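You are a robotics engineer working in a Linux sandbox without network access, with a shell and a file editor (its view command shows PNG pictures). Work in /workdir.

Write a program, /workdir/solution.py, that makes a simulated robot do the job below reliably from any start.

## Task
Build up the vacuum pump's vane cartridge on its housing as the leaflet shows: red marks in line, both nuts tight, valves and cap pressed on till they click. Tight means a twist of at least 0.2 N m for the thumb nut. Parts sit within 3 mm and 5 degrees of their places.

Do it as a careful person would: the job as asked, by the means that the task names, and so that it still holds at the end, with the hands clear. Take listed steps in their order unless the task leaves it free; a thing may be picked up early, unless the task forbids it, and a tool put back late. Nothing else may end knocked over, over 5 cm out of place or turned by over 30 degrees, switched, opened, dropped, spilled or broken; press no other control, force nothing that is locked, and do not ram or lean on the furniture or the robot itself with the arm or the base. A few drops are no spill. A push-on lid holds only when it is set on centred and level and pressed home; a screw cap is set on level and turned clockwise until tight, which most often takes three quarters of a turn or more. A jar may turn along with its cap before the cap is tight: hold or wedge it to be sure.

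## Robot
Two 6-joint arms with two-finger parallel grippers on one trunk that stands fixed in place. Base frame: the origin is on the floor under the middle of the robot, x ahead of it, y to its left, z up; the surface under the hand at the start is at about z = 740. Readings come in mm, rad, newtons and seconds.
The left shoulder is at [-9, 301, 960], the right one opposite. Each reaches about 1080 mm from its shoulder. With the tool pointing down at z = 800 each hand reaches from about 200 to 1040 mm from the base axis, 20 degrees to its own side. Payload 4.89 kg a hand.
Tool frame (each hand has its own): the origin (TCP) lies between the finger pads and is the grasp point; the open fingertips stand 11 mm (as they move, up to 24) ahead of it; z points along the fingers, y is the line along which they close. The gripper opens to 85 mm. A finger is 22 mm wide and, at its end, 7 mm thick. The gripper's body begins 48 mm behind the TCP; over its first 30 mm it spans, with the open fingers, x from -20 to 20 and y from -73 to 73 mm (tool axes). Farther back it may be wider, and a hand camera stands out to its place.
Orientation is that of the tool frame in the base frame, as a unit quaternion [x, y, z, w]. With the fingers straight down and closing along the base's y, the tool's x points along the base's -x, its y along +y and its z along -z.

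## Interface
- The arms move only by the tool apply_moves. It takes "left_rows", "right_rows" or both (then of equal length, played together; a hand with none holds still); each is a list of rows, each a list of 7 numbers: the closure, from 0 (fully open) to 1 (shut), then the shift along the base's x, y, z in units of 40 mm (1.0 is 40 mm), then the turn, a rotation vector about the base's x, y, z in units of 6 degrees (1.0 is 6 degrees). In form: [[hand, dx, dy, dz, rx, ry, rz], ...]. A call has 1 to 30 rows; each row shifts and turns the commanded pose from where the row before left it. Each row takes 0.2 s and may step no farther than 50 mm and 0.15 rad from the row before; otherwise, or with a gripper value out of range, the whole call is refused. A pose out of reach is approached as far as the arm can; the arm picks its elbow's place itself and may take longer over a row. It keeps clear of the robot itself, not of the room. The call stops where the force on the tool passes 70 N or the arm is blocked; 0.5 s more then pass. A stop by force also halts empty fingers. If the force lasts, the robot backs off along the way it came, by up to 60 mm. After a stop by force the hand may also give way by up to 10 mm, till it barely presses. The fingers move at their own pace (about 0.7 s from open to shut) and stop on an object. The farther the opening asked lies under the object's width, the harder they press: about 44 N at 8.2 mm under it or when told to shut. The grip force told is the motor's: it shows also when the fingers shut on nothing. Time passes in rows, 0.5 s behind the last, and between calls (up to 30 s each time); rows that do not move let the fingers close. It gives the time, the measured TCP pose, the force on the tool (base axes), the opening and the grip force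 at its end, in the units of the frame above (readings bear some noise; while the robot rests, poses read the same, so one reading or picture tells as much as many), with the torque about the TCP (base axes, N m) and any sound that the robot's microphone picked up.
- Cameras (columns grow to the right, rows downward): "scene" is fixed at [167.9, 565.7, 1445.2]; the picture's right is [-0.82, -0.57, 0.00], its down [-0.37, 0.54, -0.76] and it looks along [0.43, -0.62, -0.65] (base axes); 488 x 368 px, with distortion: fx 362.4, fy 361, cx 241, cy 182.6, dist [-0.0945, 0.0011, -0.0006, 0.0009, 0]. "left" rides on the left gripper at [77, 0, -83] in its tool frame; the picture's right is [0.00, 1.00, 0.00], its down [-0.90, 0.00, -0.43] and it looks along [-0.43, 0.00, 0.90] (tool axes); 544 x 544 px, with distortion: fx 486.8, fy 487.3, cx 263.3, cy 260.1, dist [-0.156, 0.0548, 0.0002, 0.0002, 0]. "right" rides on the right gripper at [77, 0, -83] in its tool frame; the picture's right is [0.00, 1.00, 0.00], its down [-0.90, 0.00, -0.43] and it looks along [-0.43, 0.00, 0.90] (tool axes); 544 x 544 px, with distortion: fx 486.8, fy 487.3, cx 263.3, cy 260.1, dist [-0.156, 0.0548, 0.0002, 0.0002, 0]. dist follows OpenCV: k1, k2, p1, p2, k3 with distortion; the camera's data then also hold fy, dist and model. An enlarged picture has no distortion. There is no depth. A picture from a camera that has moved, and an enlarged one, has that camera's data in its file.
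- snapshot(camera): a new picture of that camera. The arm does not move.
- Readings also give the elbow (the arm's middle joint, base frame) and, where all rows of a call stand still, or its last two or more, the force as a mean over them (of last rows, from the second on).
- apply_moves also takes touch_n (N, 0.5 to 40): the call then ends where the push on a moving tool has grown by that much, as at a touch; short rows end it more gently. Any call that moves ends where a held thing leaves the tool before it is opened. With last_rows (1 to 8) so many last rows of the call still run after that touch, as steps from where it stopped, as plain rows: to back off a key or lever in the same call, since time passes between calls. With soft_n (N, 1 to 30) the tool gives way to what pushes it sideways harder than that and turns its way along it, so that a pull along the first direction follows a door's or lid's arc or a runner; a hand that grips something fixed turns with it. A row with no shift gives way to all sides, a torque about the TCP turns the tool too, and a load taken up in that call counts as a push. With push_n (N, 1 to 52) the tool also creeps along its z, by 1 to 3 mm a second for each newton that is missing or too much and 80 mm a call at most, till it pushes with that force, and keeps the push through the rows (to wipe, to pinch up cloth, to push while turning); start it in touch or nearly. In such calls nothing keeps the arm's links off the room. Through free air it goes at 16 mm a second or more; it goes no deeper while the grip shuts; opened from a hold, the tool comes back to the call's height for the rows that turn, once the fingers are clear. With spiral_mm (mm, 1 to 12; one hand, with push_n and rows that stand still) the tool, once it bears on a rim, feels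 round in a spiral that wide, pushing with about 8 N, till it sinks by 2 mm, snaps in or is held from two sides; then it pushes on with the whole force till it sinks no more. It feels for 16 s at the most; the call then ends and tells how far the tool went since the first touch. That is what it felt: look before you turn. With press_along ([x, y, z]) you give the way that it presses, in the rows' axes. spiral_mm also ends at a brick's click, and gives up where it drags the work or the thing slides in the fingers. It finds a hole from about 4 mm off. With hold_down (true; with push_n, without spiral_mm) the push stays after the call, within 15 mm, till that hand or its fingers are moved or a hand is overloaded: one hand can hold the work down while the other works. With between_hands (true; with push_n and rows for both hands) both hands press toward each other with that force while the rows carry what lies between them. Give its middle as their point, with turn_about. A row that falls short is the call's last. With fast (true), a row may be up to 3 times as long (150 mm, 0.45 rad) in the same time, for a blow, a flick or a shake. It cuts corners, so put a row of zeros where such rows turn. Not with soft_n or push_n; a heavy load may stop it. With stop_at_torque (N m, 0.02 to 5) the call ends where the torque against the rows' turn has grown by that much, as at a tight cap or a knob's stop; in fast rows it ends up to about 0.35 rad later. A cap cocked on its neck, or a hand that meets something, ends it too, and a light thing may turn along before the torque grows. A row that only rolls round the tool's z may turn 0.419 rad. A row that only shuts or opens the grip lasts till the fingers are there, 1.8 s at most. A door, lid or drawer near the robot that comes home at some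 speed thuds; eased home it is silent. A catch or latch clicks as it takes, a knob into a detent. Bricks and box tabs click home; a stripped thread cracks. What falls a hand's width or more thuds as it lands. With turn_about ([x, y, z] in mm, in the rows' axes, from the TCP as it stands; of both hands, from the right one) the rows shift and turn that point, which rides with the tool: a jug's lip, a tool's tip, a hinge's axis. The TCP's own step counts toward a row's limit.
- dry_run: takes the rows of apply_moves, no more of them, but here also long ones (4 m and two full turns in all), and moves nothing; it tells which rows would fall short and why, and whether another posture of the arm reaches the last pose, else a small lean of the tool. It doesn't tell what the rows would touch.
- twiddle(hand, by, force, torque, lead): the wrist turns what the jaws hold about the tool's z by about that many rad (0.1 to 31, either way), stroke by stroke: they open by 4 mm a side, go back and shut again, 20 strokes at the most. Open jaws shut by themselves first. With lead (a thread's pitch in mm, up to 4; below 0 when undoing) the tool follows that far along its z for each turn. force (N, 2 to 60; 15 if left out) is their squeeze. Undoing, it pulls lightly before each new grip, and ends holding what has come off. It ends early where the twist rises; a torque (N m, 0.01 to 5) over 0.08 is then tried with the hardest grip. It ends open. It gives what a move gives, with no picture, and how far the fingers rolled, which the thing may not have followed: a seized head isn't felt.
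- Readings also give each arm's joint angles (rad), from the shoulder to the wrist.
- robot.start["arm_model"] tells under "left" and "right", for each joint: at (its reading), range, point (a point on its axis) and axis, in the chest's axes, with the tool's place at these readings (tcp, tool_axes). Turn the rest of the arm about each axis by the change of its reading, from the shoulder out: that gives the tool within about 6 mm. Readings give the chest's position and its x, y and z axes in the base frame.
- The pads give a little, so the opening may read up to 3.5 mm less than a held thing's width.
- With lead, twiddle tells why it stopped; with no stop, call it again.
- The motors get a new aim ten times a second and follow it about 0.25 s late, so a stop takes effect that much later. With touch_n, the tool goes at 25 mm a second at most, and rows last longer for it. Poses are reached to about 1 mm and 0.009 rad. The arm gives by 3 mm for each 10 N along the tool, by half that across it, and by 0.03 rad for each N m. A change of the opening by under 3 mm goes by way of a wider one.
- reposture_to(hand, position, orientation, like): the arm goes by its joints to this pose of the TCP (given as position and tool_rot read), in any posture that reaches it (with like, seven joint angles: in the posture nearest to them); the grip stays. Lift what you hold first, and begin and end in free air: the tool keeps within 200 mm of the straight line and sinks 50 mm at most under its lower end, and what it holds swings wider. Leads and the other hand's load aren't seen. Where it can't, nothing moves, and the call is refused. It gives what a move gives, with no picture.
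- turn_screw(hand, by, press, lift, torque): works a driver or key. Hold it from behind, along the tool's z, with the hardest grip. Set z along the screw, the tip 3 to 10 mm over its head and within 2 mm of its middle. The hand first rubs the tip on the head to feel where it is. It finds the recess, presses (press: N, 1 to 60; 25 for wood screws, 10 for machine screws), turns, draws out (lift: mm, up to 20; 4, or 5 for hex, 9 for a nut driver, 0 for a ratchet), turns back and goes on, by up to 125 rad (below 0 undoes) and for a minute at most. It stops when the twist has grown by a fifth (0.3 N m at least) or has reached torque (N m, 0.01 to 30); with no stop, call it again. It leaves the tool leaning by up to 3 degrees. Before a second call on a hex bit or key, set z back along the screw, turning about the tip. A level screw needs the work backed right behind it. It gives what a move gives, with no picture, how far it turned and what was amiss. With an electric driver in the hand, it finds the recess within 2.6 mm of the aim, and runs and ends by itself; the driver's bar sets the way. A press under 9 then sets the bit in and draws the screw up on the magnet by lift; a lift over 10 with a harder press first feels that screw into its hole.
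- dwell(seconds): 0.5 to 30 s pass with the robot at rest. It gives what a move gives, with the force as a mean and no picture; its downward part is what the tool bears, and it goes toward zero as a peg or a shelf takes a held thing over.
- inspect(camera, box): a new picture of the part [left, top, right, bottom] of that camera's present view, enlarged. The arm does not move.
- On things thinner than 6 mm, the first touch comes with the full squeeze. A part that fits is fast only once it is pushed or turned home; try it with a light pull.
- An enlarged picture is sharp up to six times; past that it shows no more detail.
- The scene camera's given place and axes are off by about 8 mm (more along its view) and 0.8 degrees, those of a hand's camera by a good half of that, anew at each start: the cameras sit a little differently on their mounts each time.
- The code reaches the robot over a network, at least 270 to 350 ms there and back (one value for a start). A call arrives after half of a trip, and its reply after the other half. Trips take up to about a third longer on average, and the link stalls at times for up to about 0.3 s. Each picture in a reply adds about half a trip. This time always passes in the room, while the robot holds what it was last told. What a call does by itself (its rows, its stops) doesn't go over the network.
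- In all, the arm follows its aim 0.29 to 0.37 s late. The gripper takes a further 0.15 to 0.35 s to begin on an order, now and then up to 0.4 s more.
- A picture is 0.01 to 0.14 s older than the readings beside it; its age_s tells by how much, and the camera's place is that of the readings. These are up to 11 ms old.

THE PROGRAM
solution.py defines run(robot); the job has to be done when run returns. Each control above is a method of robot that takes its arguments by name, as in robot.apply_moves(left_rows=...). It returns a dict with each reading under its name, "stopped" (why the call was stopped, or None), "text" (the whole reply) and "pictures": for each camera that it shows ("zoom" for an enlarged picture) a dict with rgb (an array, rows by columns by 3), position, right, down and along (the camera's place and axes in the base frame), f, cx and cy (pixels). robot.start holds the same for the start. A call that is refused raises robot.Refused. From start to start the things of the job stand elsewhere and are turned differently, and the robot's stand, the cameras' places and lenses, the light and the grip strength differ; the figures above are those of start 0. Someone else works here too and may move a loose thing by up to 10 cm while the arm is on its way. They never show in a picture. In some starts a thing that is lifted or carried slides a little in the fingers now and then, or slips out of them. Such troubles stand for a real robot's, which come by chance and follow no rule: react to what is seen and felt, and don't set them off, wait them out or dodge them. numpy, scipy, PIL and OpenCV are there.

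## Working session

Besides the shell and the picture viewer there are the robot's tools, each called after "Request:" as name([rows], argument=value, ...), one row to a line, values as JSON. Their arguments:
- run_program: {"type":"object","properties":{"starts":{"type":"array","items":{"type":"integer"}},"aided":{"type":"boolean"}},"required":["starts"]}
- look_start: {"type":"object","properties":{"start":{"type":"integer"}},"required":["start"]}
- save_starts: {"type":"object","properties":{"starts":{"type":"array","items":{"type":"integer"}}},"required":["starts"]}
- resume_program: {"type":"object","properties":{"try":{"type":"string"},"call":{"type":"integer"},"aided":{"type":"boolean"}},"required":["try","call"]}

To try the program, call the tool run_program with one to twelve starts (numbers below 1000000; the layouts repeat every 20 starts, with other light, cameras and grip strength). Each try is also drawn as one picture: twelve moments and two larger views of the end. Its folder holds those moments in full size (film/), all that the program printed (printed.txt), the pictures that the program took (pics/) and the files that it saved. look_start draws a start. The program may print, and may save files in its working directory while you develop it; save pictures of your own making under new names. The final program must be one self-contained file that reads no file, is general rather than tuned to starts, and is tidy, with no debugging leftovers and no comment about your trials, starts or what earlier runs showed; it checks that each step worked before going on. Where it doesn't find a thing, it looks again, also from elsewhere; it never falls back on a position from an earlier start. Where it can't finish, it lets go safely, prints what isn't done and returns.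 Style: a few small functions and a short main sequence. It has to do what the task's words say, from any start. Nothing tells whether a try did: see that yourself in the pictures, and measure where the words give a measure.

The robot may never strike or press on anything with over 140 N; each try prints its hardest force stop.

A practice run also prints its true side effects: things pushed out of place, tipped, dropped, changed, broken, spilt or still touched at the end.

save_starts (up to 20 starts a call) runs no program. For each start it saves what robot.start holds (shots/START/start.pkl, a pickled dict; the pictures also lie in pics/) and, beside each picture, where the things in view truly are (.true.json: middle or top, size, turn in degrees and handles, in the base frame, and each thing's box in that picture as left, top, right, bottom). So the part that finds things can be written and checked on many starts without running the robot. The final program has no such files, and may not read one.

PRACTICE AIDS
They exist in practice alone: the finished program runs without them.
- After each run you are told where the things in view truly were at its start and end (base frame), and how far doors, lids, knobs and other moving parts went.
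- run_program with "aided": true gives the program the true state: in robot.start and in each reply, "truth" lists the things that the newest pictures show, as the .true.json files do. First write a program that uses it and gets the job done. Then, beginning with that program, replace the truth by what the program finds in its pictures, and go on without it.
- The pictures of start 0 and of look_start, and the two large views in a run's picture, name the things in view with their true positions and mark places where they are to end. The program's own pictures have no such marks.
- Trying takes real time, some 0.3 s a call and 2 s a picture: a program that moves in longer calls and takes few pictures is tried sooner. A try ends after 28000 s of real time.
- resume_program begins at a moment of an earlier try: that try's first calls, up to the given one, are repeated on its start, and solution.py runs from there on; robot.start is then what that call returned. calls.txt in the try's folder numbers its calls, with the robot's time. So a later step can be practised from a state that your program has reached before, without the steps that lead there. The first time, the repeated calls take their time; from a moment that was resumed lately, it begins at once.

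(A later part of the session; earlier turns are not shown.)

View /tmp/a.png

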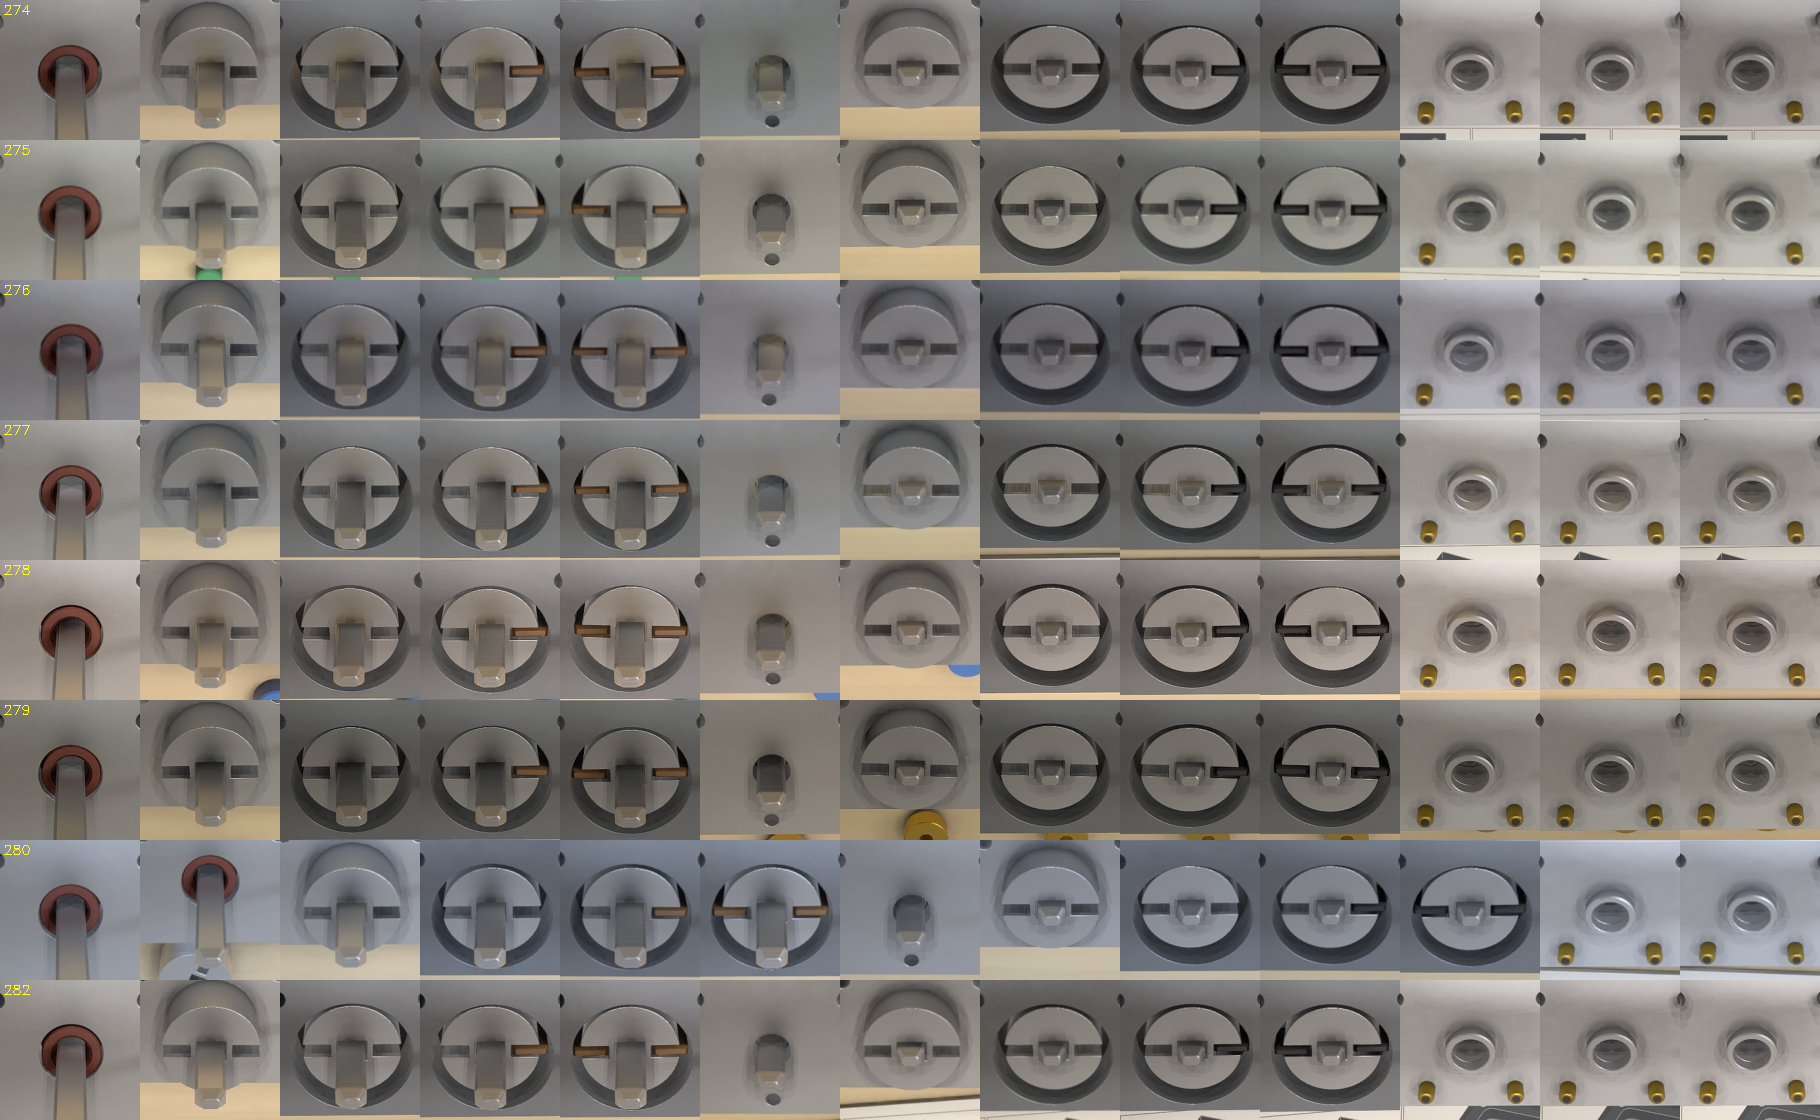

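```bash
cd /workdir && cmp solution.py dev/final_v2.py && echo same && wc -l solution.py && python3 /tmp/lint.py; ls
```

```text
same
2019 solution.py
long calibrate 27
long colours 28
2020 lines; []
[]
build.sh
dev
pics
runs
shots
solution.py
src
start0
```

Request:
run_program(starts=[284,285,286,287,288,289,290,291])

```text
start 284: the program ran to its end; ended at 1463 s after 510 calls; force stops 0; side effects: none; picture: runs/038_start284/film.png
truly, at the start (base frame, mm): shaft seal middle [606.0, -104.0, 744.0], turned -81.0 degrees; tall rotor middle [726.0, 73.0, 752.0], turned -25.0 degrees; tall stator middle [972.0, 263.0, 752.0], turned 142.0 degrees; tall vane middle [828.0, -206.0, 764.0], turned -90.0 degrees; tall vane middle [828.0, -242.0, 764.0], turned -90.0 degrees; short rotor middle [772.0, 167.0, 748.0], turned -142.0 degrees; short stator middle [578.0, 75.0, 748.0], turned -176.0 degrees; short vane middle [765.0, -126.0, 748.0], turned 140.0 degrees; short vane middle [667.0, -4.0, 748.0], turned -62.0 degrees; middle plate middle [769.0, -201.0, 745.0], turned 87.0 degrees; end cover middle [533.0, -332.0, 749.0], turned -126.0 degrees; dowel pin middle [864.0, -224.0, 794.0], turned -90.0 degrees; spacer collar middle [756.0, -355.0, 745.0], turned 11.0 degrees; dowel pin middle [864.0, -296.0, 794.0], turned -90.0 degrees; spacer collar middle [781.0, -458.0, 745.0], turned -30.0 degrees; thumb nut middle [898.0, -180.0, 747.0], turned 150.0 degrees
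truly, at the end (base frame, mm): tall stator middle [816.0, -60.0, 792.0], turned -90.0 degrees; short rotor middle [816.0, -60.0, 822.0], turned -85.0 degrees; short stator middle [816.0, -60.0, 822.0], turned -90.0 degrees; middle plate middle [816.0, -59.0, 809.0], turned -90.0 degrees; end cover middle [816.0, -60.0, 839.0], turned -90.0 degrees; dowel pin middle [795.0, -34.0, 810.0], turned -70.0 degrees; spacer collar middle [816.0, -22.0, 847.0], turned 12.0 degrees; dowel pin middle [796.0, -86.0, 810.0], turned -80.0 degrees; spacer collar middle [816.0, -97.0, 847.0], turned 35.0 degrees; thumb nut middle [816.0, -23.0, 859.0], turned 124.0 degrees; exhaust valve middle [835.0, -43.0, 848.0], turned 84.0 degrees; thumb nut middle [816.0, -97.0, 859.0], turned 142.0 degrees; exhaust valve middle [835.0, -77.0, 848.0], turned -157.0 degrees; bearing cap middle [816.0, -60.0, 848.0], turned -26.0 degrees

start 285: the program ran to its end; ended at 1296 s after 457 calls; force stops 0; side effects: none; picture: runs/038_start285/film.png
truly, at the start (base frame, mm): shaft seal middle [625.0, -279.0, 744.0], turned 165.0 degrees; tall rotor middle [519.0, 7.0, 752.0], turned -121.0 degrees; tall stator middle [631.0, 125.0, 752.0], turned -7.0 degrees; tall vane middle [728.0, -206.0, 764.0], turned -90.0 degrees; tall vane middle [728.0, -242.0, 764.0], turned -90.0 degrees; short rotor middle [612.0, -72.0, 748.0], turned 9.0 degrees; short stator middle [440.0, -101.0, 748.0], turned -138.0 degrees; short vane middle [603.0, -442.0, 748.0], turned -41.0 degrees; short vane middle [490.0, -384.0, 748.0], turned -5.0 degrees; middle plate middle [745.0, 113.0, 745.0], turned -75.0 degrees; end cover middle [546.0, -163.0, 749.0], turned 96.0 degrees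; dowel pin middle [764.0, -224.0, 794.0], turned -90.0 degrees; spacer collar middle [577.0, -11.0, 745.0], turned -177.0 degrees; dowel pin middle [764.0, -296.0, 794.0], turned -90.0 degrees; spacer collar middle [617.0, -209.0, 745.0], turned 32.0 degrees; thumb nut middle [917.0, -351.0, 747.0], turned -124.0 degrees
truly, at the end (base frame, mm): tall rotor middle [716.0, -60.0, 792.0], turned -90.0 degrees; tall stator middle [716.0, -60.0, 792.0], turned -90.0 degrees; short stator middle [716.0, -60.0, 822.0], turned -90.0 degrees; middle plate middle [716.0, -60.0, 809.0], turned -90.0 degrees; end cover middle [716.0, -60.0, 839.0], turned -90.0 degrees; dowel pin middle [696.0, -34.0, 810.0], turned -70.0 degrees; spacer collar middle [716.0, -97.0, 847.0], turned 166.0 degrees; dowel pin middle [695.0, -86.0, 810.0], turned -80.0 degrees; spacer collar middle [716.0, -23.0, 847.0], turned 22.0 degrees; thumb nut middle [716.0, -97.0, 859.0], turned -100.0 degrees; exhaust valve middle [735.0, -43.0, 848.0], turned -129.0 degrees; thumb nut middle [716.0, -23.0, 859.0], turned -180.0 degrees; exhaust valve middle [735.0, -77.0, 848.0], turned 106.0 degrees; bearing cap middle [716.0, -60.0, 848.0], turned 169.0 degrees; spreader disc middle [576.0, 400.0, 745.0], turned -90.0 degrees; paper cartridge middle [676.0, 400.0, 766.0], turned -90.0 degrees

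start 286: the program ran to its end; ended at 1289 s after 474 calls; force stops 0; side effects: none; picture: runs/038_start286/film.png
truly, at the start (base frame, mm): shaft seal middle [662.0, -268.0, 744.0], turned 11.0 degrees; tall rotor middle [806.0, 231.0, 752.0], turned -76.0 degrees; tall stator middle [498.0, 202.0, 752.0], turned 66.0 degrees; tall vane middle [728.0, -206.0, 764.0], turned -90.0 degrees; tall vane middle [728.0, -242.0, 764.0], turned -90.0 degrees; short rotor middle [623.0, -5.0, 748.0], turned 110.0 degrees; short stator middle [736.0, 308.0, 748.0], turned 8.0 degrees; short vane middle [792.0, -10.0, 748.0], turned 79.0 degrees; short vane middle [556.0, -74.0, 748.0], turned -109.0 degrees; middle plate middle [637.0, 153.0, 745.0], turned 121.0 degrees; end cover middle [502.0, 47.0, 749.0], turned -162.0 degrees; dowel pin middle [764.0, -224.0, 794.0], turned -90.0 degrees; spacer collar middle [583.0, -246.0, 745.0], turned -106.0 degrees; dowel pin middle [764.0, -296.0, 794.0], turned -90.0 degrees; spacer collar middle [582.0, -154.0, 745.0], turned 104.0 degrees; thumb nut middle [605.0, -287.0, 747.0], turned 95.0 degrees
truly, at the end (base frame, mm): tall stator middle [716.0, -59.0, 792.0], turned -90.0 degrees; short stator middle [716.0, -60.0, 822.0], turned -90.0 degrees; short vane middle [716.0, -75.0, 822.0], turned -91.0 degrees; middle plate middle [716.0, -60.0, 809.0], turned -90.0 degrees; end cover middle [716.0, -60.0, 839.0], turned -90.0 degrees; dowel pin middle [696.0, -34.0, 810.0], turned -72.0 degrees; spacer collar middle [715.0, -23.0, 847.0], turned -109.0 degrees; dowel pin middle [696.0, -85.0, 810.0], turned -80.0 degrees; spacer collar middle [716.0, -96.0, 847.0], turned 94.0 degrees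; thumb nut middle [716.0, -97.0, 859.0], turned -1.0 degrees; exhaust valve middle [735.0, -77.0, 848.0], turned 136.0 degrees; thumb nut middle [716.0, -23.0, 859.0], turned 150.0 degrees; exhaust valve middle [735.0, -43.0, 848.0], turned -37.0 degrees; bearing cap middle [716.0, -60.0, 848.0], turned -45.0 degrees; spreader disc middle [576.0, 400.0, 745.0], turned -90.0 degrees; paper cartridge middle [676.0, 400.0, 766.0], turned -90.0 degrees
the shaft seal is not where it seemed to be

start 287: the program ran to its end; ended at 1376 s after 515 calls; force stops 0; side effects: none; picture: runs/038_start287/film.png
truly, at the start (base frame, mm): shaft seal middle [494.0, -38.0, 744.0], turned 122.0 degrees; tall rotor middle [475.0, -147.0, 752.0], turned -75.0 degrees; tall stator middle [602.0, -171.0, 752.0], turned -133.0 degrees; tall vane middle [728.0, -306.0, 764.0], turned -90.0 degrees; tall vane middle [728.0, -342.0, 764.0], turned -90.0 degrees; short rotor middle [843.0, 100.0, 748.0], turned 99.0 degrees; short stator middle [668.0, 6.0, 748.0], turned -108.0 degrees; short vane middle [489.0, -295.0, 748.0], turned 12.0 degrees; short vane middle [813.0, -292.0, 748.0], turned 158.0 degrees; middle plate middle [683.0, 158.0, 745.0], turned 48.0 degrees; end cover middle [465.0, -368.0, 749.0], turned 174.0 degrees; dowel pin middle [764.0, -324.0, 794.0], turned -90.0 degrees; spacer collar middle [786.0, -452.0, 745.0], turned 35.0 degrees; dowel pin middle [764.0, -396.0, 794.0], turned -90.0 degrees; spacer collar middle [754.0, -84.0, 745.0], turned 149.0 degrees; thumb nut middle [729.0, -585.0, 747.0], turned 169.0 degrees
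truly, at the end (base frame, mm): tall stator middle [716.0, -160.0, 792.0], turned -90.0 degrees; short rotor middle [716.0, -160.0, 822.0], turned 90.0 degrees; short stator middle [716.0, -160.0, 822.0], turned -90.0 degrees; middle plate middle [716.0, -160.0, 809.0], turned -90.0 degrees; end cover middle [716.0, -160.0, 839.0], turned -90.0 degrees; dowel pin middle [695.0, -134.0, 810.0], turned -80.0 degrees; spacer collar middle [716.0, -123.0, 847.0], turned 70.0 degrees; dowel pin middle [695.0, -186.0, 810.0], turned -70.0 degrees; spacer collar middle [716.0, -196.0, 847.0], turned -112.0 degrees; thumb nut middle [716.0, -197.0, 859.0], turned 141.0 degrees; exhaust valve middle [735.0, -143.0, 848.0], turned -175.0 degrees; thumb nut middle [716.0, -123.0, 859.0], turned -49.0 degrees; exhaust valve middle [735.0, -177.0, 848.0], turned 4.0 degrees; bearing cap middle [716.0, -160.0, 848.0], turned -140.0 degrees; brass strainer middle [576.0, 395.0, 745.0], turned -90.0 degrees; spreader disc middle [576.0, 300.0, 745.0], turned -90.0 degrees
the thumb nut has left the fingers

start 288: the program ran to its end; ended at 1228 s after 439 calls; force stops 0; side effects: none; picture: runs/038_start288/film.png
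truly, at the start (base frame, mm): shaft seal middle [531.0, -244.0, 744.0], turned -42.0 degrees; tall rotor middle [903.0, 222.0, 752.0], turned -56.0 degrees; tall stator middle [516.0, 145.0, 752.0], turned -138.0 degrees; tall vane middle [728.0, -206.0, 764.0], turned -90.0 degrees; tall vane middle [728.0, -242.0, 764.0], turned -90.0 degrees; short rotor middle [779.0, -43.0, 748.0], turned -112.0 degrees; short stator middle [672.0, 106.0, 748.0], turned -19.0 degrees; short vane middle [593.0, -135.0, 748.0], turned -91.0 degrees; short vane middle [657.0, -147.0, 748.0], turned -154.0 degrees; middle plate middle [529.0, 259.0, 745.0], turned -7.0 degrees; end cover middle [410.0, -284.0, 749.0], turned -123.0 degrees; dowel pin middle [764.0, -224.0, 794.0], turned -90.0 degrees; spacer collar middle [599.0, -92.0, 745.0], turned 93.0 degrees; dowel pin middle [764.0, -296.0, 794.0], turned -90.0 degrees; spacer collar middle [681.0, -201.0, 745.0], turned 18.0 degrees; thumb nut middle [805.0, -134.0, 747.0], turned 107.0 degrees
truly, at the end (base frame, mm): tall stator middle [716.0, -60.0, 792.0], turned -90.0 degrees; short stator middle [716.0, -59.0, 822.0], turned -90.0 degrees; middle plate middle [716.0, -59.0, 809.0], turned -90.0 degrees; end cover middle [716.0, -60.0, 839.0], turned -90.0 degrees; dowel pin middle [696.0, -34.0, 810.0], turned -70.0 degrees; spacer collar middle [716.0, -97.0, 847.0], turned 95.0 degrees; dowel pin middle [696.0, -85.0, 810.0], turned -80.0 degrees; spacer collar middle [717.0, -23.0, 847.0], turned 9.0 degrees; thumb nut middle [716.0, -23.0, 859.0], turned 82.0 degrees; exhaust valve middle [735.0, -77.0, 848.0], turned 15.0 degrees; thumb nut middle [716.0, -97.0, 859.0], turned -175.0 degrees; exhaust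 valve middle [735.0, -43.0, 848.0], turned 107.0 degrees; bearing cap middle [716.0, -60.0, 848.0], turned -58.0 degrees; spreader disc middle [576.0, 400.0, 745.0], turned -90.0 degrees; brass strainer middle [576.0, 495.0, 745.0], turned -90.0 degrees; paper cartridge middle [676.0, 400.0, 766.0], turned -90.0 degrees

start 289: the program ran to its end; ended at 1222 s after 452 calls; force stops 0; side effects: none; picture: runs/038_start289/film.png
truly, at the start (base frame, mm): shaft seal middle [665.0, -187.0, 744.0], turned 128.0 degrees; tall rotor middle [568.0, 283.0, 752.0], turned -25.0 degrees; tall stator middle [599.0, -76.0, 752.0], turned 94.0 degrees; tall vane middle [728.0, -206.0, 764.0], turned -90.0 degrees; tall vane middle [728.0, -242.0, 764.0], turned -90.0 degrees; short rotor middle [522.0, 177.0, 748.0], turned 87.0 degrees; short stator middle [813.0, 293.0, 748.0], turned -142.0 degrees; short vane middle [510.0, -438.0, 748.0], turned -33.0 degrees; short vane middle [678.0, -24.0, 760.0], turned -25.0 degrees; middle plate middle [726.0, 119.0, 745.0], turned -89.0 degrees; end cover middle [484.0, -187.0, 749.0], turned -24.0 degrees; dowel pin middle [764.0, -224.0, 794.0], turned -90.0 degrees; spacer collar middle [474.0, -297.0, 745.0], turned 81.0 degrees; dowel pin middle [764.0, -296.0, 794.0], turned -90.0 degrees; spacer collar middle [683.0, -335.0, 745.0], turned 158.0 degrees; thumb nut middle [856.0, -365.0, 747.0], turned -155.0 degrees
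truly, at the end (base frame, mm): tall stator middle [716.0, -60.0, 792.0], turned -90.0 degrees; short stator middle [716.0, -60.0, 822.0], turned -91.0 degrees; middle plate middle [716.0, -60.0, 809.0], turned -90.0 degrees; end cover middle [716.0, -60.0, 839.0], turned -91.0 degrees; dowel pin middle [695.0, -34.0, 810.0], turned -69.0 degrees; spacer collar middle [715.0, -23.0, 847.0], turned 75.0 degrees; dowel pin middle [696.0, -86.0, 810.0], turned -80.0 degrees; spacer collar middle [716.0, -97.0, 847.0], turned 173.0 degrees; thumb nut middle [716.0, -97.0, 859.0], turned 167.0 degrees; exhaust valve middle [735.0, -77.0, 848.0], turned 180.0 degrees; thumb nut middle [716.0, -23.0, 859.0], turned 175.0 degrees; exhaust valve middle [735.0, -43.0, 848.0], turned -20.0 degrees; bearing cap middle [716.0, -60.0, 848.0], turned 0.0 degrees; spreader disc middle [576.0, 400.0, 745.0], turned -90.0 degrees; brass strainer middle [576.0, 495.0, 745.0], turned -90.0 degrees; paper cartridge middle [676.0, 400.0, 766.0], turned -90.0 degrees
the tall rotor has left the fingers

start 290: the program ran to its end; ended at 1236 s after 439 calls; force stops 0; side effects: none; picture: runs/038_start290/film.png
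truly, at the start (base frame, mm): shaft seal middle [527.0, -207.0, 744.0], turned -173.0 degrees; tall rotor middle [693.0, 107.0, 752.0], turned 15.0 degrees; tall stator middle [850.0, 228.0, 752.0], turned 177.0 degrees; tall vane middle [728.0, -206.0, 764.0], turned -90.0 degrees; tall vane middle [728.0, -242.0, 764.0], turned -90.0 degrees; short rotor middle [696.0, 300.0, 748.0], turned 7.0 degrees; short stator middle [515.0, 79.0, 748.0], turned -117.0 degrees; short vane middle [583.0, -329.0, 748.0], turned -94.0 degrees; short vane middle [524.0, -299.0, 748.0], turned 67.0 degrees; middle plate middle [785.0, 57.0, 745.0], turned -104.0 degrees; end cover middle [545.0, -105.0, 749.0], turned 65.0 degrees; dowel pin middle [764.0, -224.0, 794.0], turned -90.0 degrees; spacer collar middle [553.0, -353.0, 745.0], turned 164.0 degrees; dowel pin middle [764.0, -296.0, 794.0], turned -90.0 degrees; spacer collar middle [662.0, -71.0, 745.0], turned 145.0 degrees; thumb nut middle [786.0, -52.0, 747.0], turned -35.0 degrees
truly, at the end (base frame, mm): tall stator middle [716.0, -60.0, 792.0], turned -90.0 degrees; short rotor middle [716.0, -60.0, 822.0], turned -89.0 degrees; short stator middle [716.0, -60.0, 822.0], turned -90.0 degrees; middle plate middle [716.0, -59.0, 809.0], turned -90.0 degrees; end cover middle [716.0, -59.0, 839.0], turned -90.0 degrees; dowel pin middle [695.0, -34.0, 810.0], turned -69.0 degrees; spacer collar middle [716.0, -22.0, 847.0], turned 174.0 degrees; dowel pin middle [696.0, -85.0, 810.0], turned -83.0 degrees; spacer collar middle [717.0, -97.0, 847.0], turned -26.0 degrees; thumb nut middle [716.0, -97.0, 859.0], turned -68.0 degrees; exhaust valve middle [735.0, -77.0, 848.0], turned -31.0 degrees; thumb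 nut middle [716.0, -23.0, 859.0], turned 179.0 degrees; exhaust valve middle [735.0, -43.0, 848.0], turned 0.0 degrees; bearing cap middle [716.0, -59.0, 848.0], turned -88.0 degrees; spreader disc middle [576.0, 400.0, 745.0], turned -90.0 degrees; paper cartridge middle [676.0, 400.0, 766.0], turned -90.0 degrees

start 291: the program ran to its end; ended at 1452 s after 522 calls; force stops 0; side effects: none; picture: runs/038_start291/film.png
truly, at the start (base frame, mm): shaft seal middle [538.0, -449.0, 744.0], turned 35.0 degrees; tall rotor middle [796.0, -46.0, 752.0], turned -93.0 degrees; tall stator middle [479.0, -192.0, 752.0], turned -85.0 degrees; tall vane middle [728.0, -256.0, 764.0], turned -90.0 degrees; tall vane middle [728.0, -292.0, 764.0], turned -90.0 degrees; short rotor middle [713.0, 25.0, 748.0], turned -94.0 degrees; short stator middle [539.0, 70.0, 748.0], turned -170.0 degrees; short vane middle [643.0, -43.0, 748.0], turned -37.0 degrees; short vane middle [854.0, -367.0, 748.0], turned 140.0 degrees; middle plate middle [621.0, 195.0, 745.0], turned 120.0 degrees; end cover middle [614.0, -144.0, 749.0], turned 169.0 degrees; dowel pin middle [764.0, -274.0, 794.0], turned -90.0 degrees; spacer collar middle [779.0, -189.0, 745.0], turned -149.0 degrees; dowel pin middle [764.0, -346.0, 794.0], turned -90.0 degrees; spacer collar middle [697.0, -360.0, 745.0], turned -148.0 degrees; thumb nut middle [740.0, -479.0, 747.0], turned -150.0 degrees
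truly, at the end (base frame, mm): tall stator middle [716.0, -110.0, 792.0], turned -90.0 degrees; short rotor middle [716.0, -110.0, 822.0], turned -90.0 degrees; short stator middle [716.0, -110.0, 822.0], turned -90.0 degrees; short vane middle [717.0, -125.0, 822.0], turned 90.0 degrees; middle plate middle [716.0, -110.0, 809.0], turned -90.0 degrees; end cover middle [716.0, -110.0, 839.0], turned -90.0 degrees; dowel pin middle [696.0, -84.0, 810.0], turned -70.0 degrees; spacer collar middle [716.0, -147.0, 847.0], turned -128.0 degrees; dowel pin middle [696.0, -136.0, 810.0], turned -80.0 degrees; spacer collar middle [715.0, -73.0, 847.0], turned -138.0 degrees; thumb nut middle [716.0, -147.0, 859.0], turned -97.0 degrees; exhaust valve middle [735.0, -93.0, 848.0], turned 32.0 degrees; thumb nut middle [716.0, -73.0, 859.0], turned 151.0 degrees; exhaust valve middle [735.0, -127.0, 848.0], turned 55.0 degrees; bearing cap middle [716.0, -110.0, 848.0], turned -10.0 degrees; spreader disc middle [576.0, 350.0, 745.0], turned -90.0 degrees
the tall rotor has left the fingers
the thumb nut has left the fingers
the thumb nut has left the fingers
```

```bash
cd /workdir && cat dev/hidden.py; for s in 284 285 286 287 288 289 290 291; do echo "== $s"; cat runs/038_start$s/printed.txt; done; python3 dev/hidden.py 038 284 285 286 287 288 289 290 291; ls runs/038_start284
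```

```text
import sys, glob, json, cv2, numpy as np
sys.path.insert(0, 'dev'); from mont import mont
ims, labels = [], []
for s in sys.argv[2:]:
    d = f'runs/{sys.argv[1]}_start{s}'; row = []
    for f in sorted(glob.glob(d + '/pics/*_zoom.json'), key=lambda f: int(f.split('/')[-1].split('_')[0])):
        j = json.load(open(f))
        if abs(j['along'][0] - .52) < .03 and abs(j['along'][1]) < .04 and abs(j['position'][2] - 982) < 18:
            im = cv2.imread(f[:-4] + 'png'); h = len(im)
            row.append(np.uint8(255 * (im[int(.3 * h):int(.7 * h), int(.3 * h):int(.7 * h)] / 255) ** 0.7))
    ims += row[1:14]; labels += [s] + [''] * 12
mont(ims, 13, 140, labels=labels)
== 284
== 285
== 286
the shaft seal is not where it seemed to be
== 287
the thumb nut has left the fingers
== 288
== 289
the tall rotor has left the fingers
== 290
== 291
the tall rotor has left the fingers
the thumb nut has left the fingers
the thumb nut has left the fingers
calls.txt
film
film.png
pics
printed.txt
solution.py
```

View /tmp/a.png

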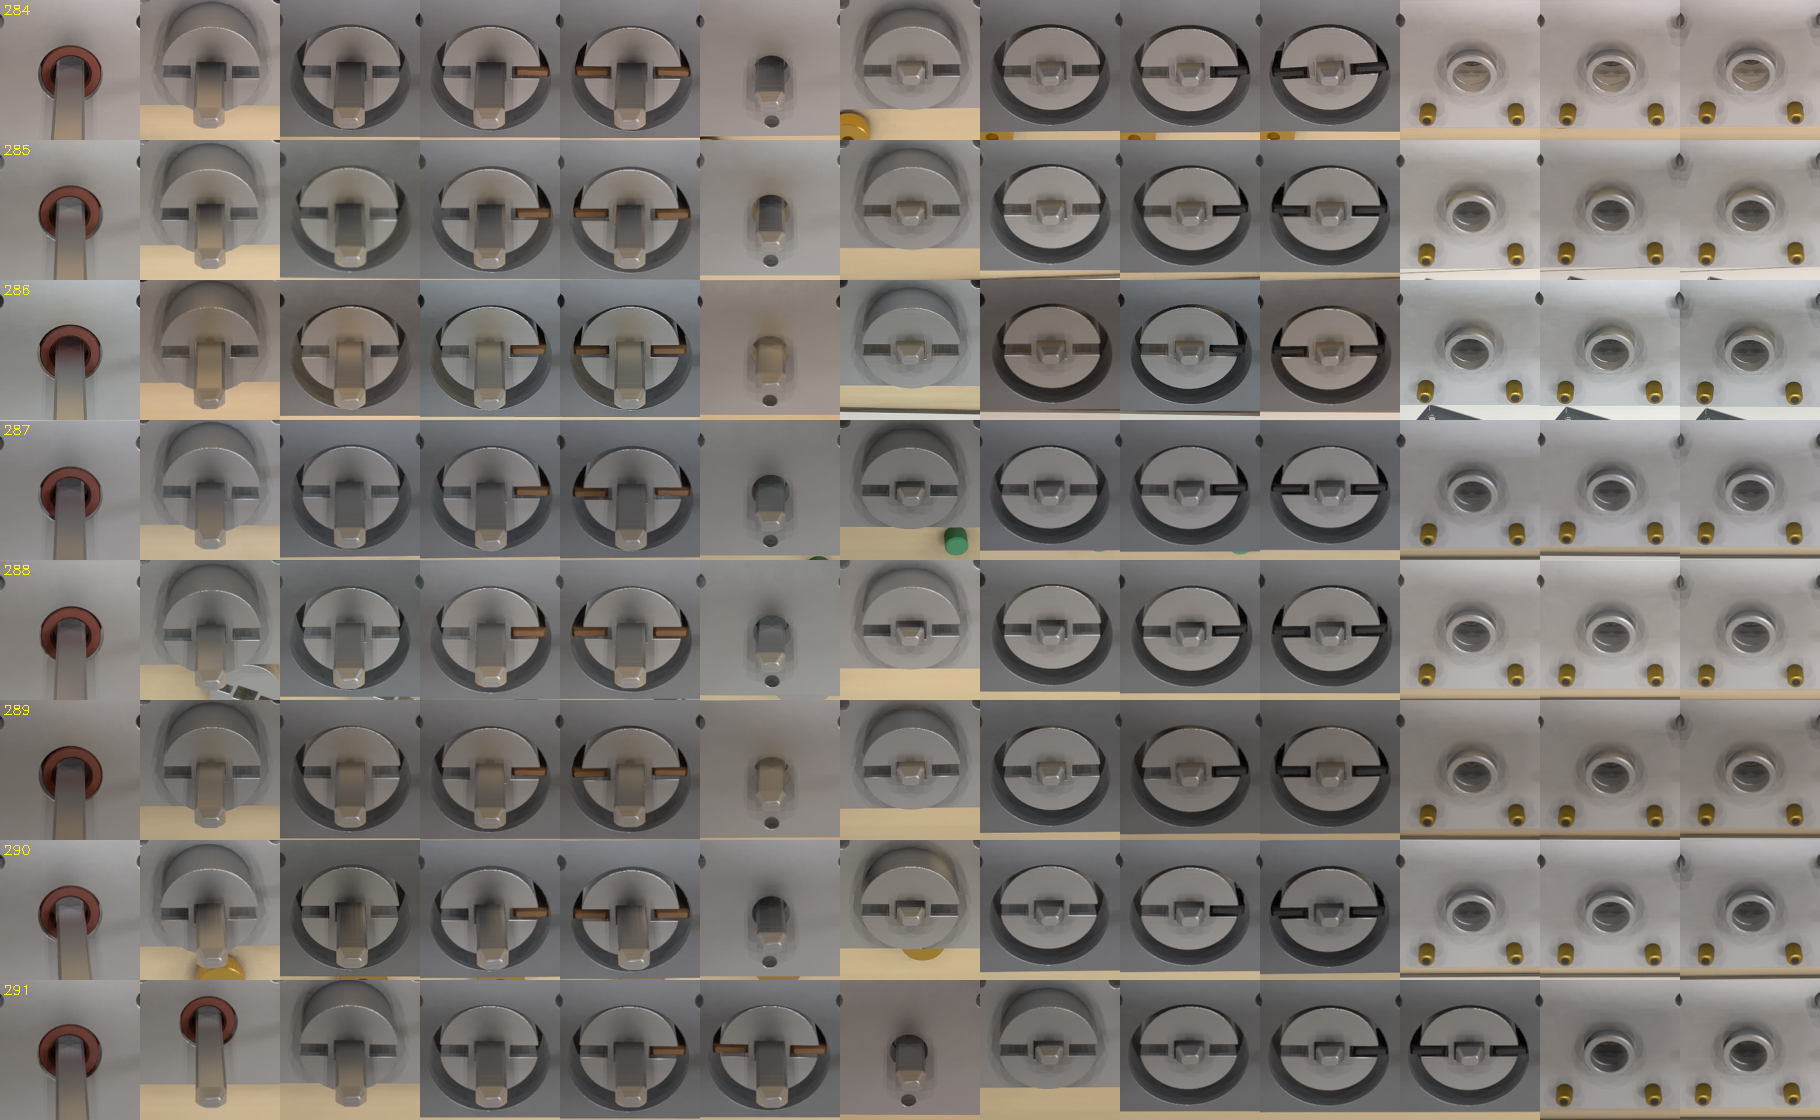

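```bash
cd /workdir && grep -n -i "twiddle" runs/038_start291/calls.txt | cut -c1-330; echo; grep -n -i "click" runs/038_start291/calls.txt | cut -c1-260 | head; echo; tail -3 runs/038_start291/calls.txt | cut -c1-300; grep -n -i "click\|twiddle\|stop_at_torque" solution.py
```

```text
427:427 1006.0 s twiddle
428:428 1068.2 s twiddle
429:429 1103.8 s twiddle
464:464 1249.8 s twiddle
465:465 1311.2 s twiddle
466:466 1346.6 s twiddle


520 1447.5 s apply_moves
521 1447.8 s inspect
522 1451.8 s apply_moves
1101:        self.latched = False  # whether the part last taken has been heard to click, and not to come off since
1110:        for sound in re.findall("snap|click|pop", str(reply.get("heard"))):
1459:    Step(CAP, 0, 0, 62, (67,), finish="click"),
1460:    *[Step(VALVE, x, y, 62, (68.3,), finish="click") for x, y in NIPPLES],
1840:            if arm.tool[2, 3] - goal[2, 3] > (0.7 if shallow else SEATED) and step.gates and not self.clicked(step):
1844:    def clicked(self, step):
1845:        return step.finish == "click" and self.arm.latched
1848:        """Press the held part till it has clicked."""
1862:            reply = arm.note(self.robot.twiddle(hand=arm.side, by=31, force=15, torque=NUT_TORQUE, lead=1.0))
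1921:            home = short < step.kind.height and self.press() if step.finish == "click" else short < SEATED
1922:            if home or (caught() and step.finish != "click"):
1968:        if not arm.held or self.clicked(step):
1974:        return apart(arm.tool, self.bench.housing) < 70 and self.check(step, self.clicked(step))
```

View /workdir/runs/038_start291/film.png

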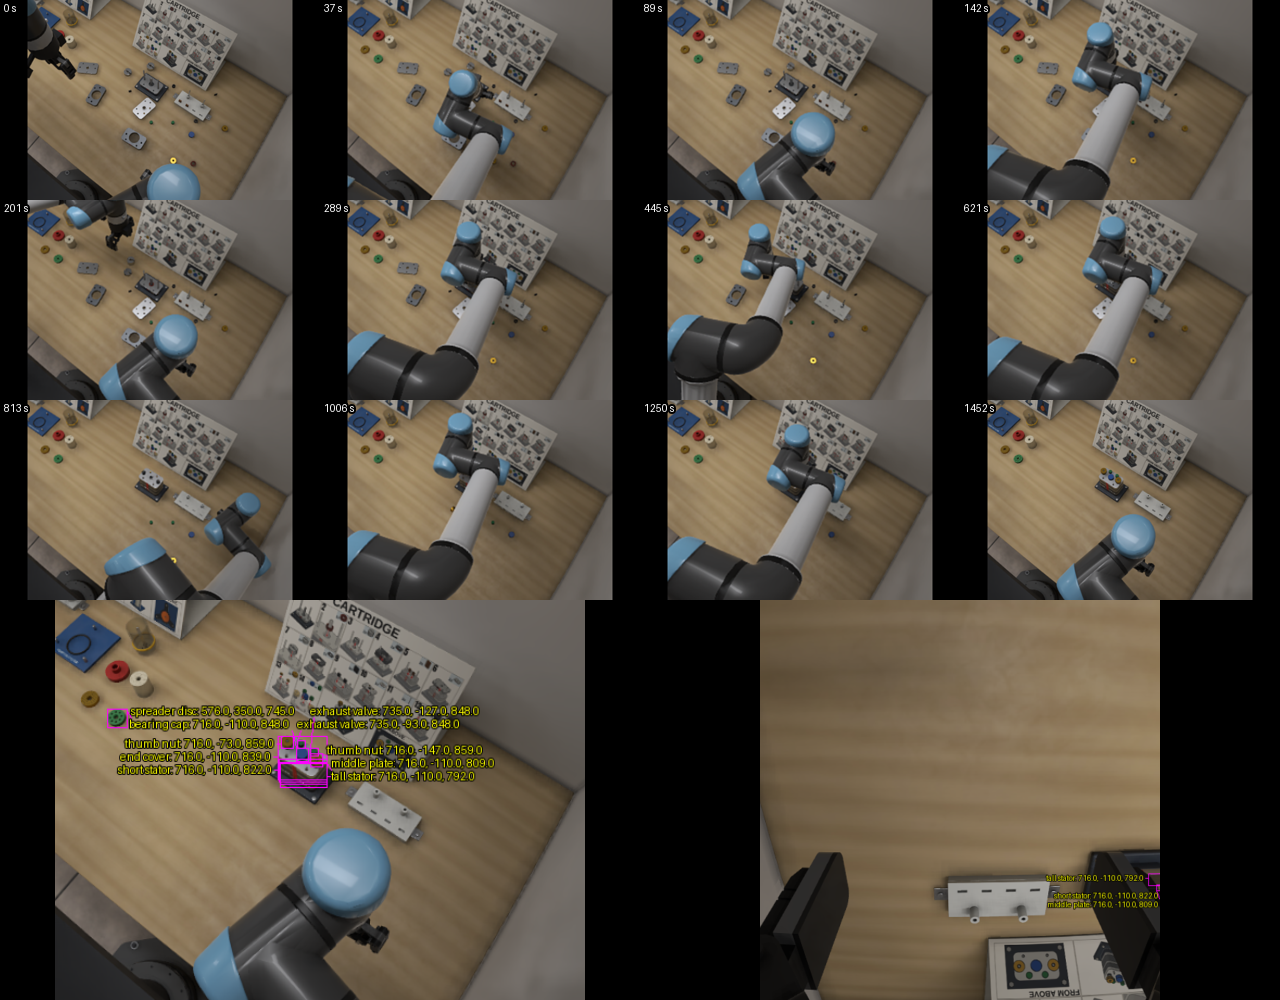

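```bash
cd /workdir && grep -n "NUT_TORQUE" solution.py; sed -n 1844,1875p solution.py; sed -n 1905,2019p solution.py; cmp solution.py runs/038_start291/solution.py && echo same-as-run
```

```text
1471:NUT_TORQUE, TIGHT = 0.35, 0.27  # N m: the twist asked for, and the least that is accepted
1862:            reply = arm.note(self.robot.twiddle(hand=arm.side, by=31, force=15, torque=NUT_TORQUE, lead=1.0))
    def clicked(self, step):
        return step.finish == "click" and self.arm.latched

    def press(self):
        """Press the held part till it has clicked."""
        arm = self.arm
        for force in (22, 32, 40):
            if not arm.latched:
                arm.move(raised(arm.tool, -force / 3 - 3), pace=2, touch_n=force)
        return arm.latched

    def screw(self, slid):
        """Turn the held nut down till it is tight; one that has slid in the fingers is gripped anew."""
        arm = self.arm
        if slid > SEATED:
            arm.set_fingers(arm.held.width + 8)
            arm.lower(arm.tool[2, 3] - slid, 5)
        for _ in range(4):
            reply = arm.note(self.robot.twiddle(hand=arm.side, by=31, force=15, torque=NUT_TORQUE, lead=1.0))
            arm.held, arm.opening = None, arm.width
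            if reply["stopped"]:
                slipped_at = re.search(r"about ([\d.]+) N m", reply["stopped"])
                return float(slipped_at[1]) > TIGHT if slipped_at else "rose to the torque" in reply["stopped"]
        return False

    def press_flush(self, flush):
        """Press on the seal with the fingertips close by the shaft; tells whether they get down to the plate."""
        arm, limit = self.arm, flush[2, 3] + 1.8
        arm.move(raised(flush, 11), pace=5, touch_n=6)
        arm.settle(raised(flush, max(11, arm.tool[2, 3] - flush[2, 3])), PADS, 0.6)
        arm.set_fingers(BY_SHAFT)
        for force in (8, 16, 24):
                home = self.press_flush(flush)
        arm.move(self.above(arm.tool))
        return home

    def put(self, step):
        """Set the held part at a place and let go; tells whether it was felt to be home."""
        arm, entry = self.arm, max(step.gates, default=step.z + 8)
        margin = 15 if step.kind is DOWEL else 3

        def caught():
            part = arm.tool @ arm.held.pose
            return apart(part, self.seat(arm, step)) < 4 and part[2, 3] - arm.housing[2, 3] < entry - margin

        for _ in range(3):
            seat = arm.tool @ arm.held.pose if step.gates and caught() else self.bring(step)
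            short = self.sink(step, raised(seat, self.seat(arm, step)[2, 3] - seat[2, 3]))
            home = short < step.kind.height and self.press() if step.finish == "click" else short < SEATED
            if home or (caught() and step.finish != "click"):
                break
            arm.move(self.above(arm.tool))
        else:
            raise Trouble(f"the {step.kind.name} will not go into its place")
        if step.finish == "screw":
            home = self.screw(short)
        if arm.held:
            arm.set_fingers(arm.held.width + step.gap)
        arm.move(self.above(arm.tool))
        if step not in self.todo:
            place = raised(seat, self.bench.housing[2, 3] + step.z - seat[2, 3])
            self.bench.parts.append(Part(step.kind, place, 0.65, step.surface - step.z))
        return home

    # ---- checking

    def look_at(self, step):
        arm = self.arm
        arm.opening = FULL_OPENING
        self.travel(self.above(aimed(apply(arm.housing, 40 * UP), 190, 0, -6)))
        return arm.close_up(apply(arm.housing, (step.z + min(step.kind.height, 74)) * UP), 62)

    def check(self, step, felt):
        """Look at a step's place; a part that is there but not home goes back on the map."""
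        arm, bench, seat = self.arm, self.bench, self.seat(self.arm, step)
        if step.finish == "tamp":
            felt = shows(self.look_at(step), Part(step.kind, seat), seat) and self.tamp(step)
        view = self.look_at(step)
        seen = find_over(view, step.kind, seat, max(step.gates) - step.z + 2)
        height = seen.pose[2, 3] - seat[2, 3]
        there = seen.score > 0.5 and height > -SEATED and shows(view, seen, seat)
        proud = there and height > (5 if step.kind in (TALL_VANE, SHORT_VANE) else SEATED + 0.6)
        likely = felt or not step.finish and (there or step.kind in (DOWEL, SHORT_VANE))
        if likely and not proud and shows(view, Part(step.kind, seat), seat, expected=felt):
            bench.add(Part(step.kind, bench.housing @ inverse(arm.housing) @ seat))
            bench.watch_rotor(view, arm.housing)
            return True
        if there:
            place = bench.housing @ inverse(arm.housing) @ seen.pose
            bench.parts.append(Part(step.kind, place, 1.0, max(0.1, step.surface - step.z - height)))
        return False

    def recover(self, step):
        """Get the hand clear and empty; tells whether the part has come to its place after all."""
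        arm = self.arm
        if not arm.held or self.clicked(step):
            arm.set_fingers(max(arm.opening, arm.width + 5))
        arm.move(self.above(arm.tool))
        if arm.held:
            self.set_aside()
            return False
        return apart(arm.tool, self.bench.housing) < 70 and self.check(step, self.clicked(step))

    def set_aside(self):
        arm, solids = self.arm, self.bench.obstacles()
        goals = self.asides(arm.held.kind)
        if not goals:
            raise Trouble(f"there is no place to set down the {arm.held.kind.name}")
        self.put(max(goals, key=lambda goal: min(3, best_setting(arm, arm.held, goal, self.seat(arm, goal), solids)[0])))

    def complete(self, step):
        """Do one step, with as many fresh tries as it takes, within reason."""
        troubled, self.bench.bumps, self.bench.doubts, self.arm.latched = False, [], [], False
        for _ in range(ATTEMPTS):
            try:
                if troubled and self.recover(step):
                    return
                troubled, goal = False, self.fetch(step)
                if goal is step and self.check(step, self.put(step)):
                    return
                if goal not in (step, None):
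                    self.put(goal)
            except Trouble as trouble:
                print(trouble)
                self.bench.upset.add(step.kind)
                troubled = True
        raise Trouble(f"the {step.kind.name} could not be set in its place")

    def withdraw(self):
        """Set down whatever is still held and take the hand away."""
        with suppress(Trouble, self.robot.Refused):
            if self.arm.held:
                self.set_aside()
        with suppress(Trouble, self.robot.Refused):
            self.travel(self.arm.rest)


def run(robot):
    job = Job(robot)
    try:
        job.explore()
        while job.todo:
            job.complete(job.todo[0])
            job.todo.pop(0)
    except (Trouble, Missing, robot.Refused) as reason:
        print(f"Stopped, as {reason}. Not done: {', '.join(kind.name for kind in job.wanted())}.")
    job.withdraw()
same-as-run
```

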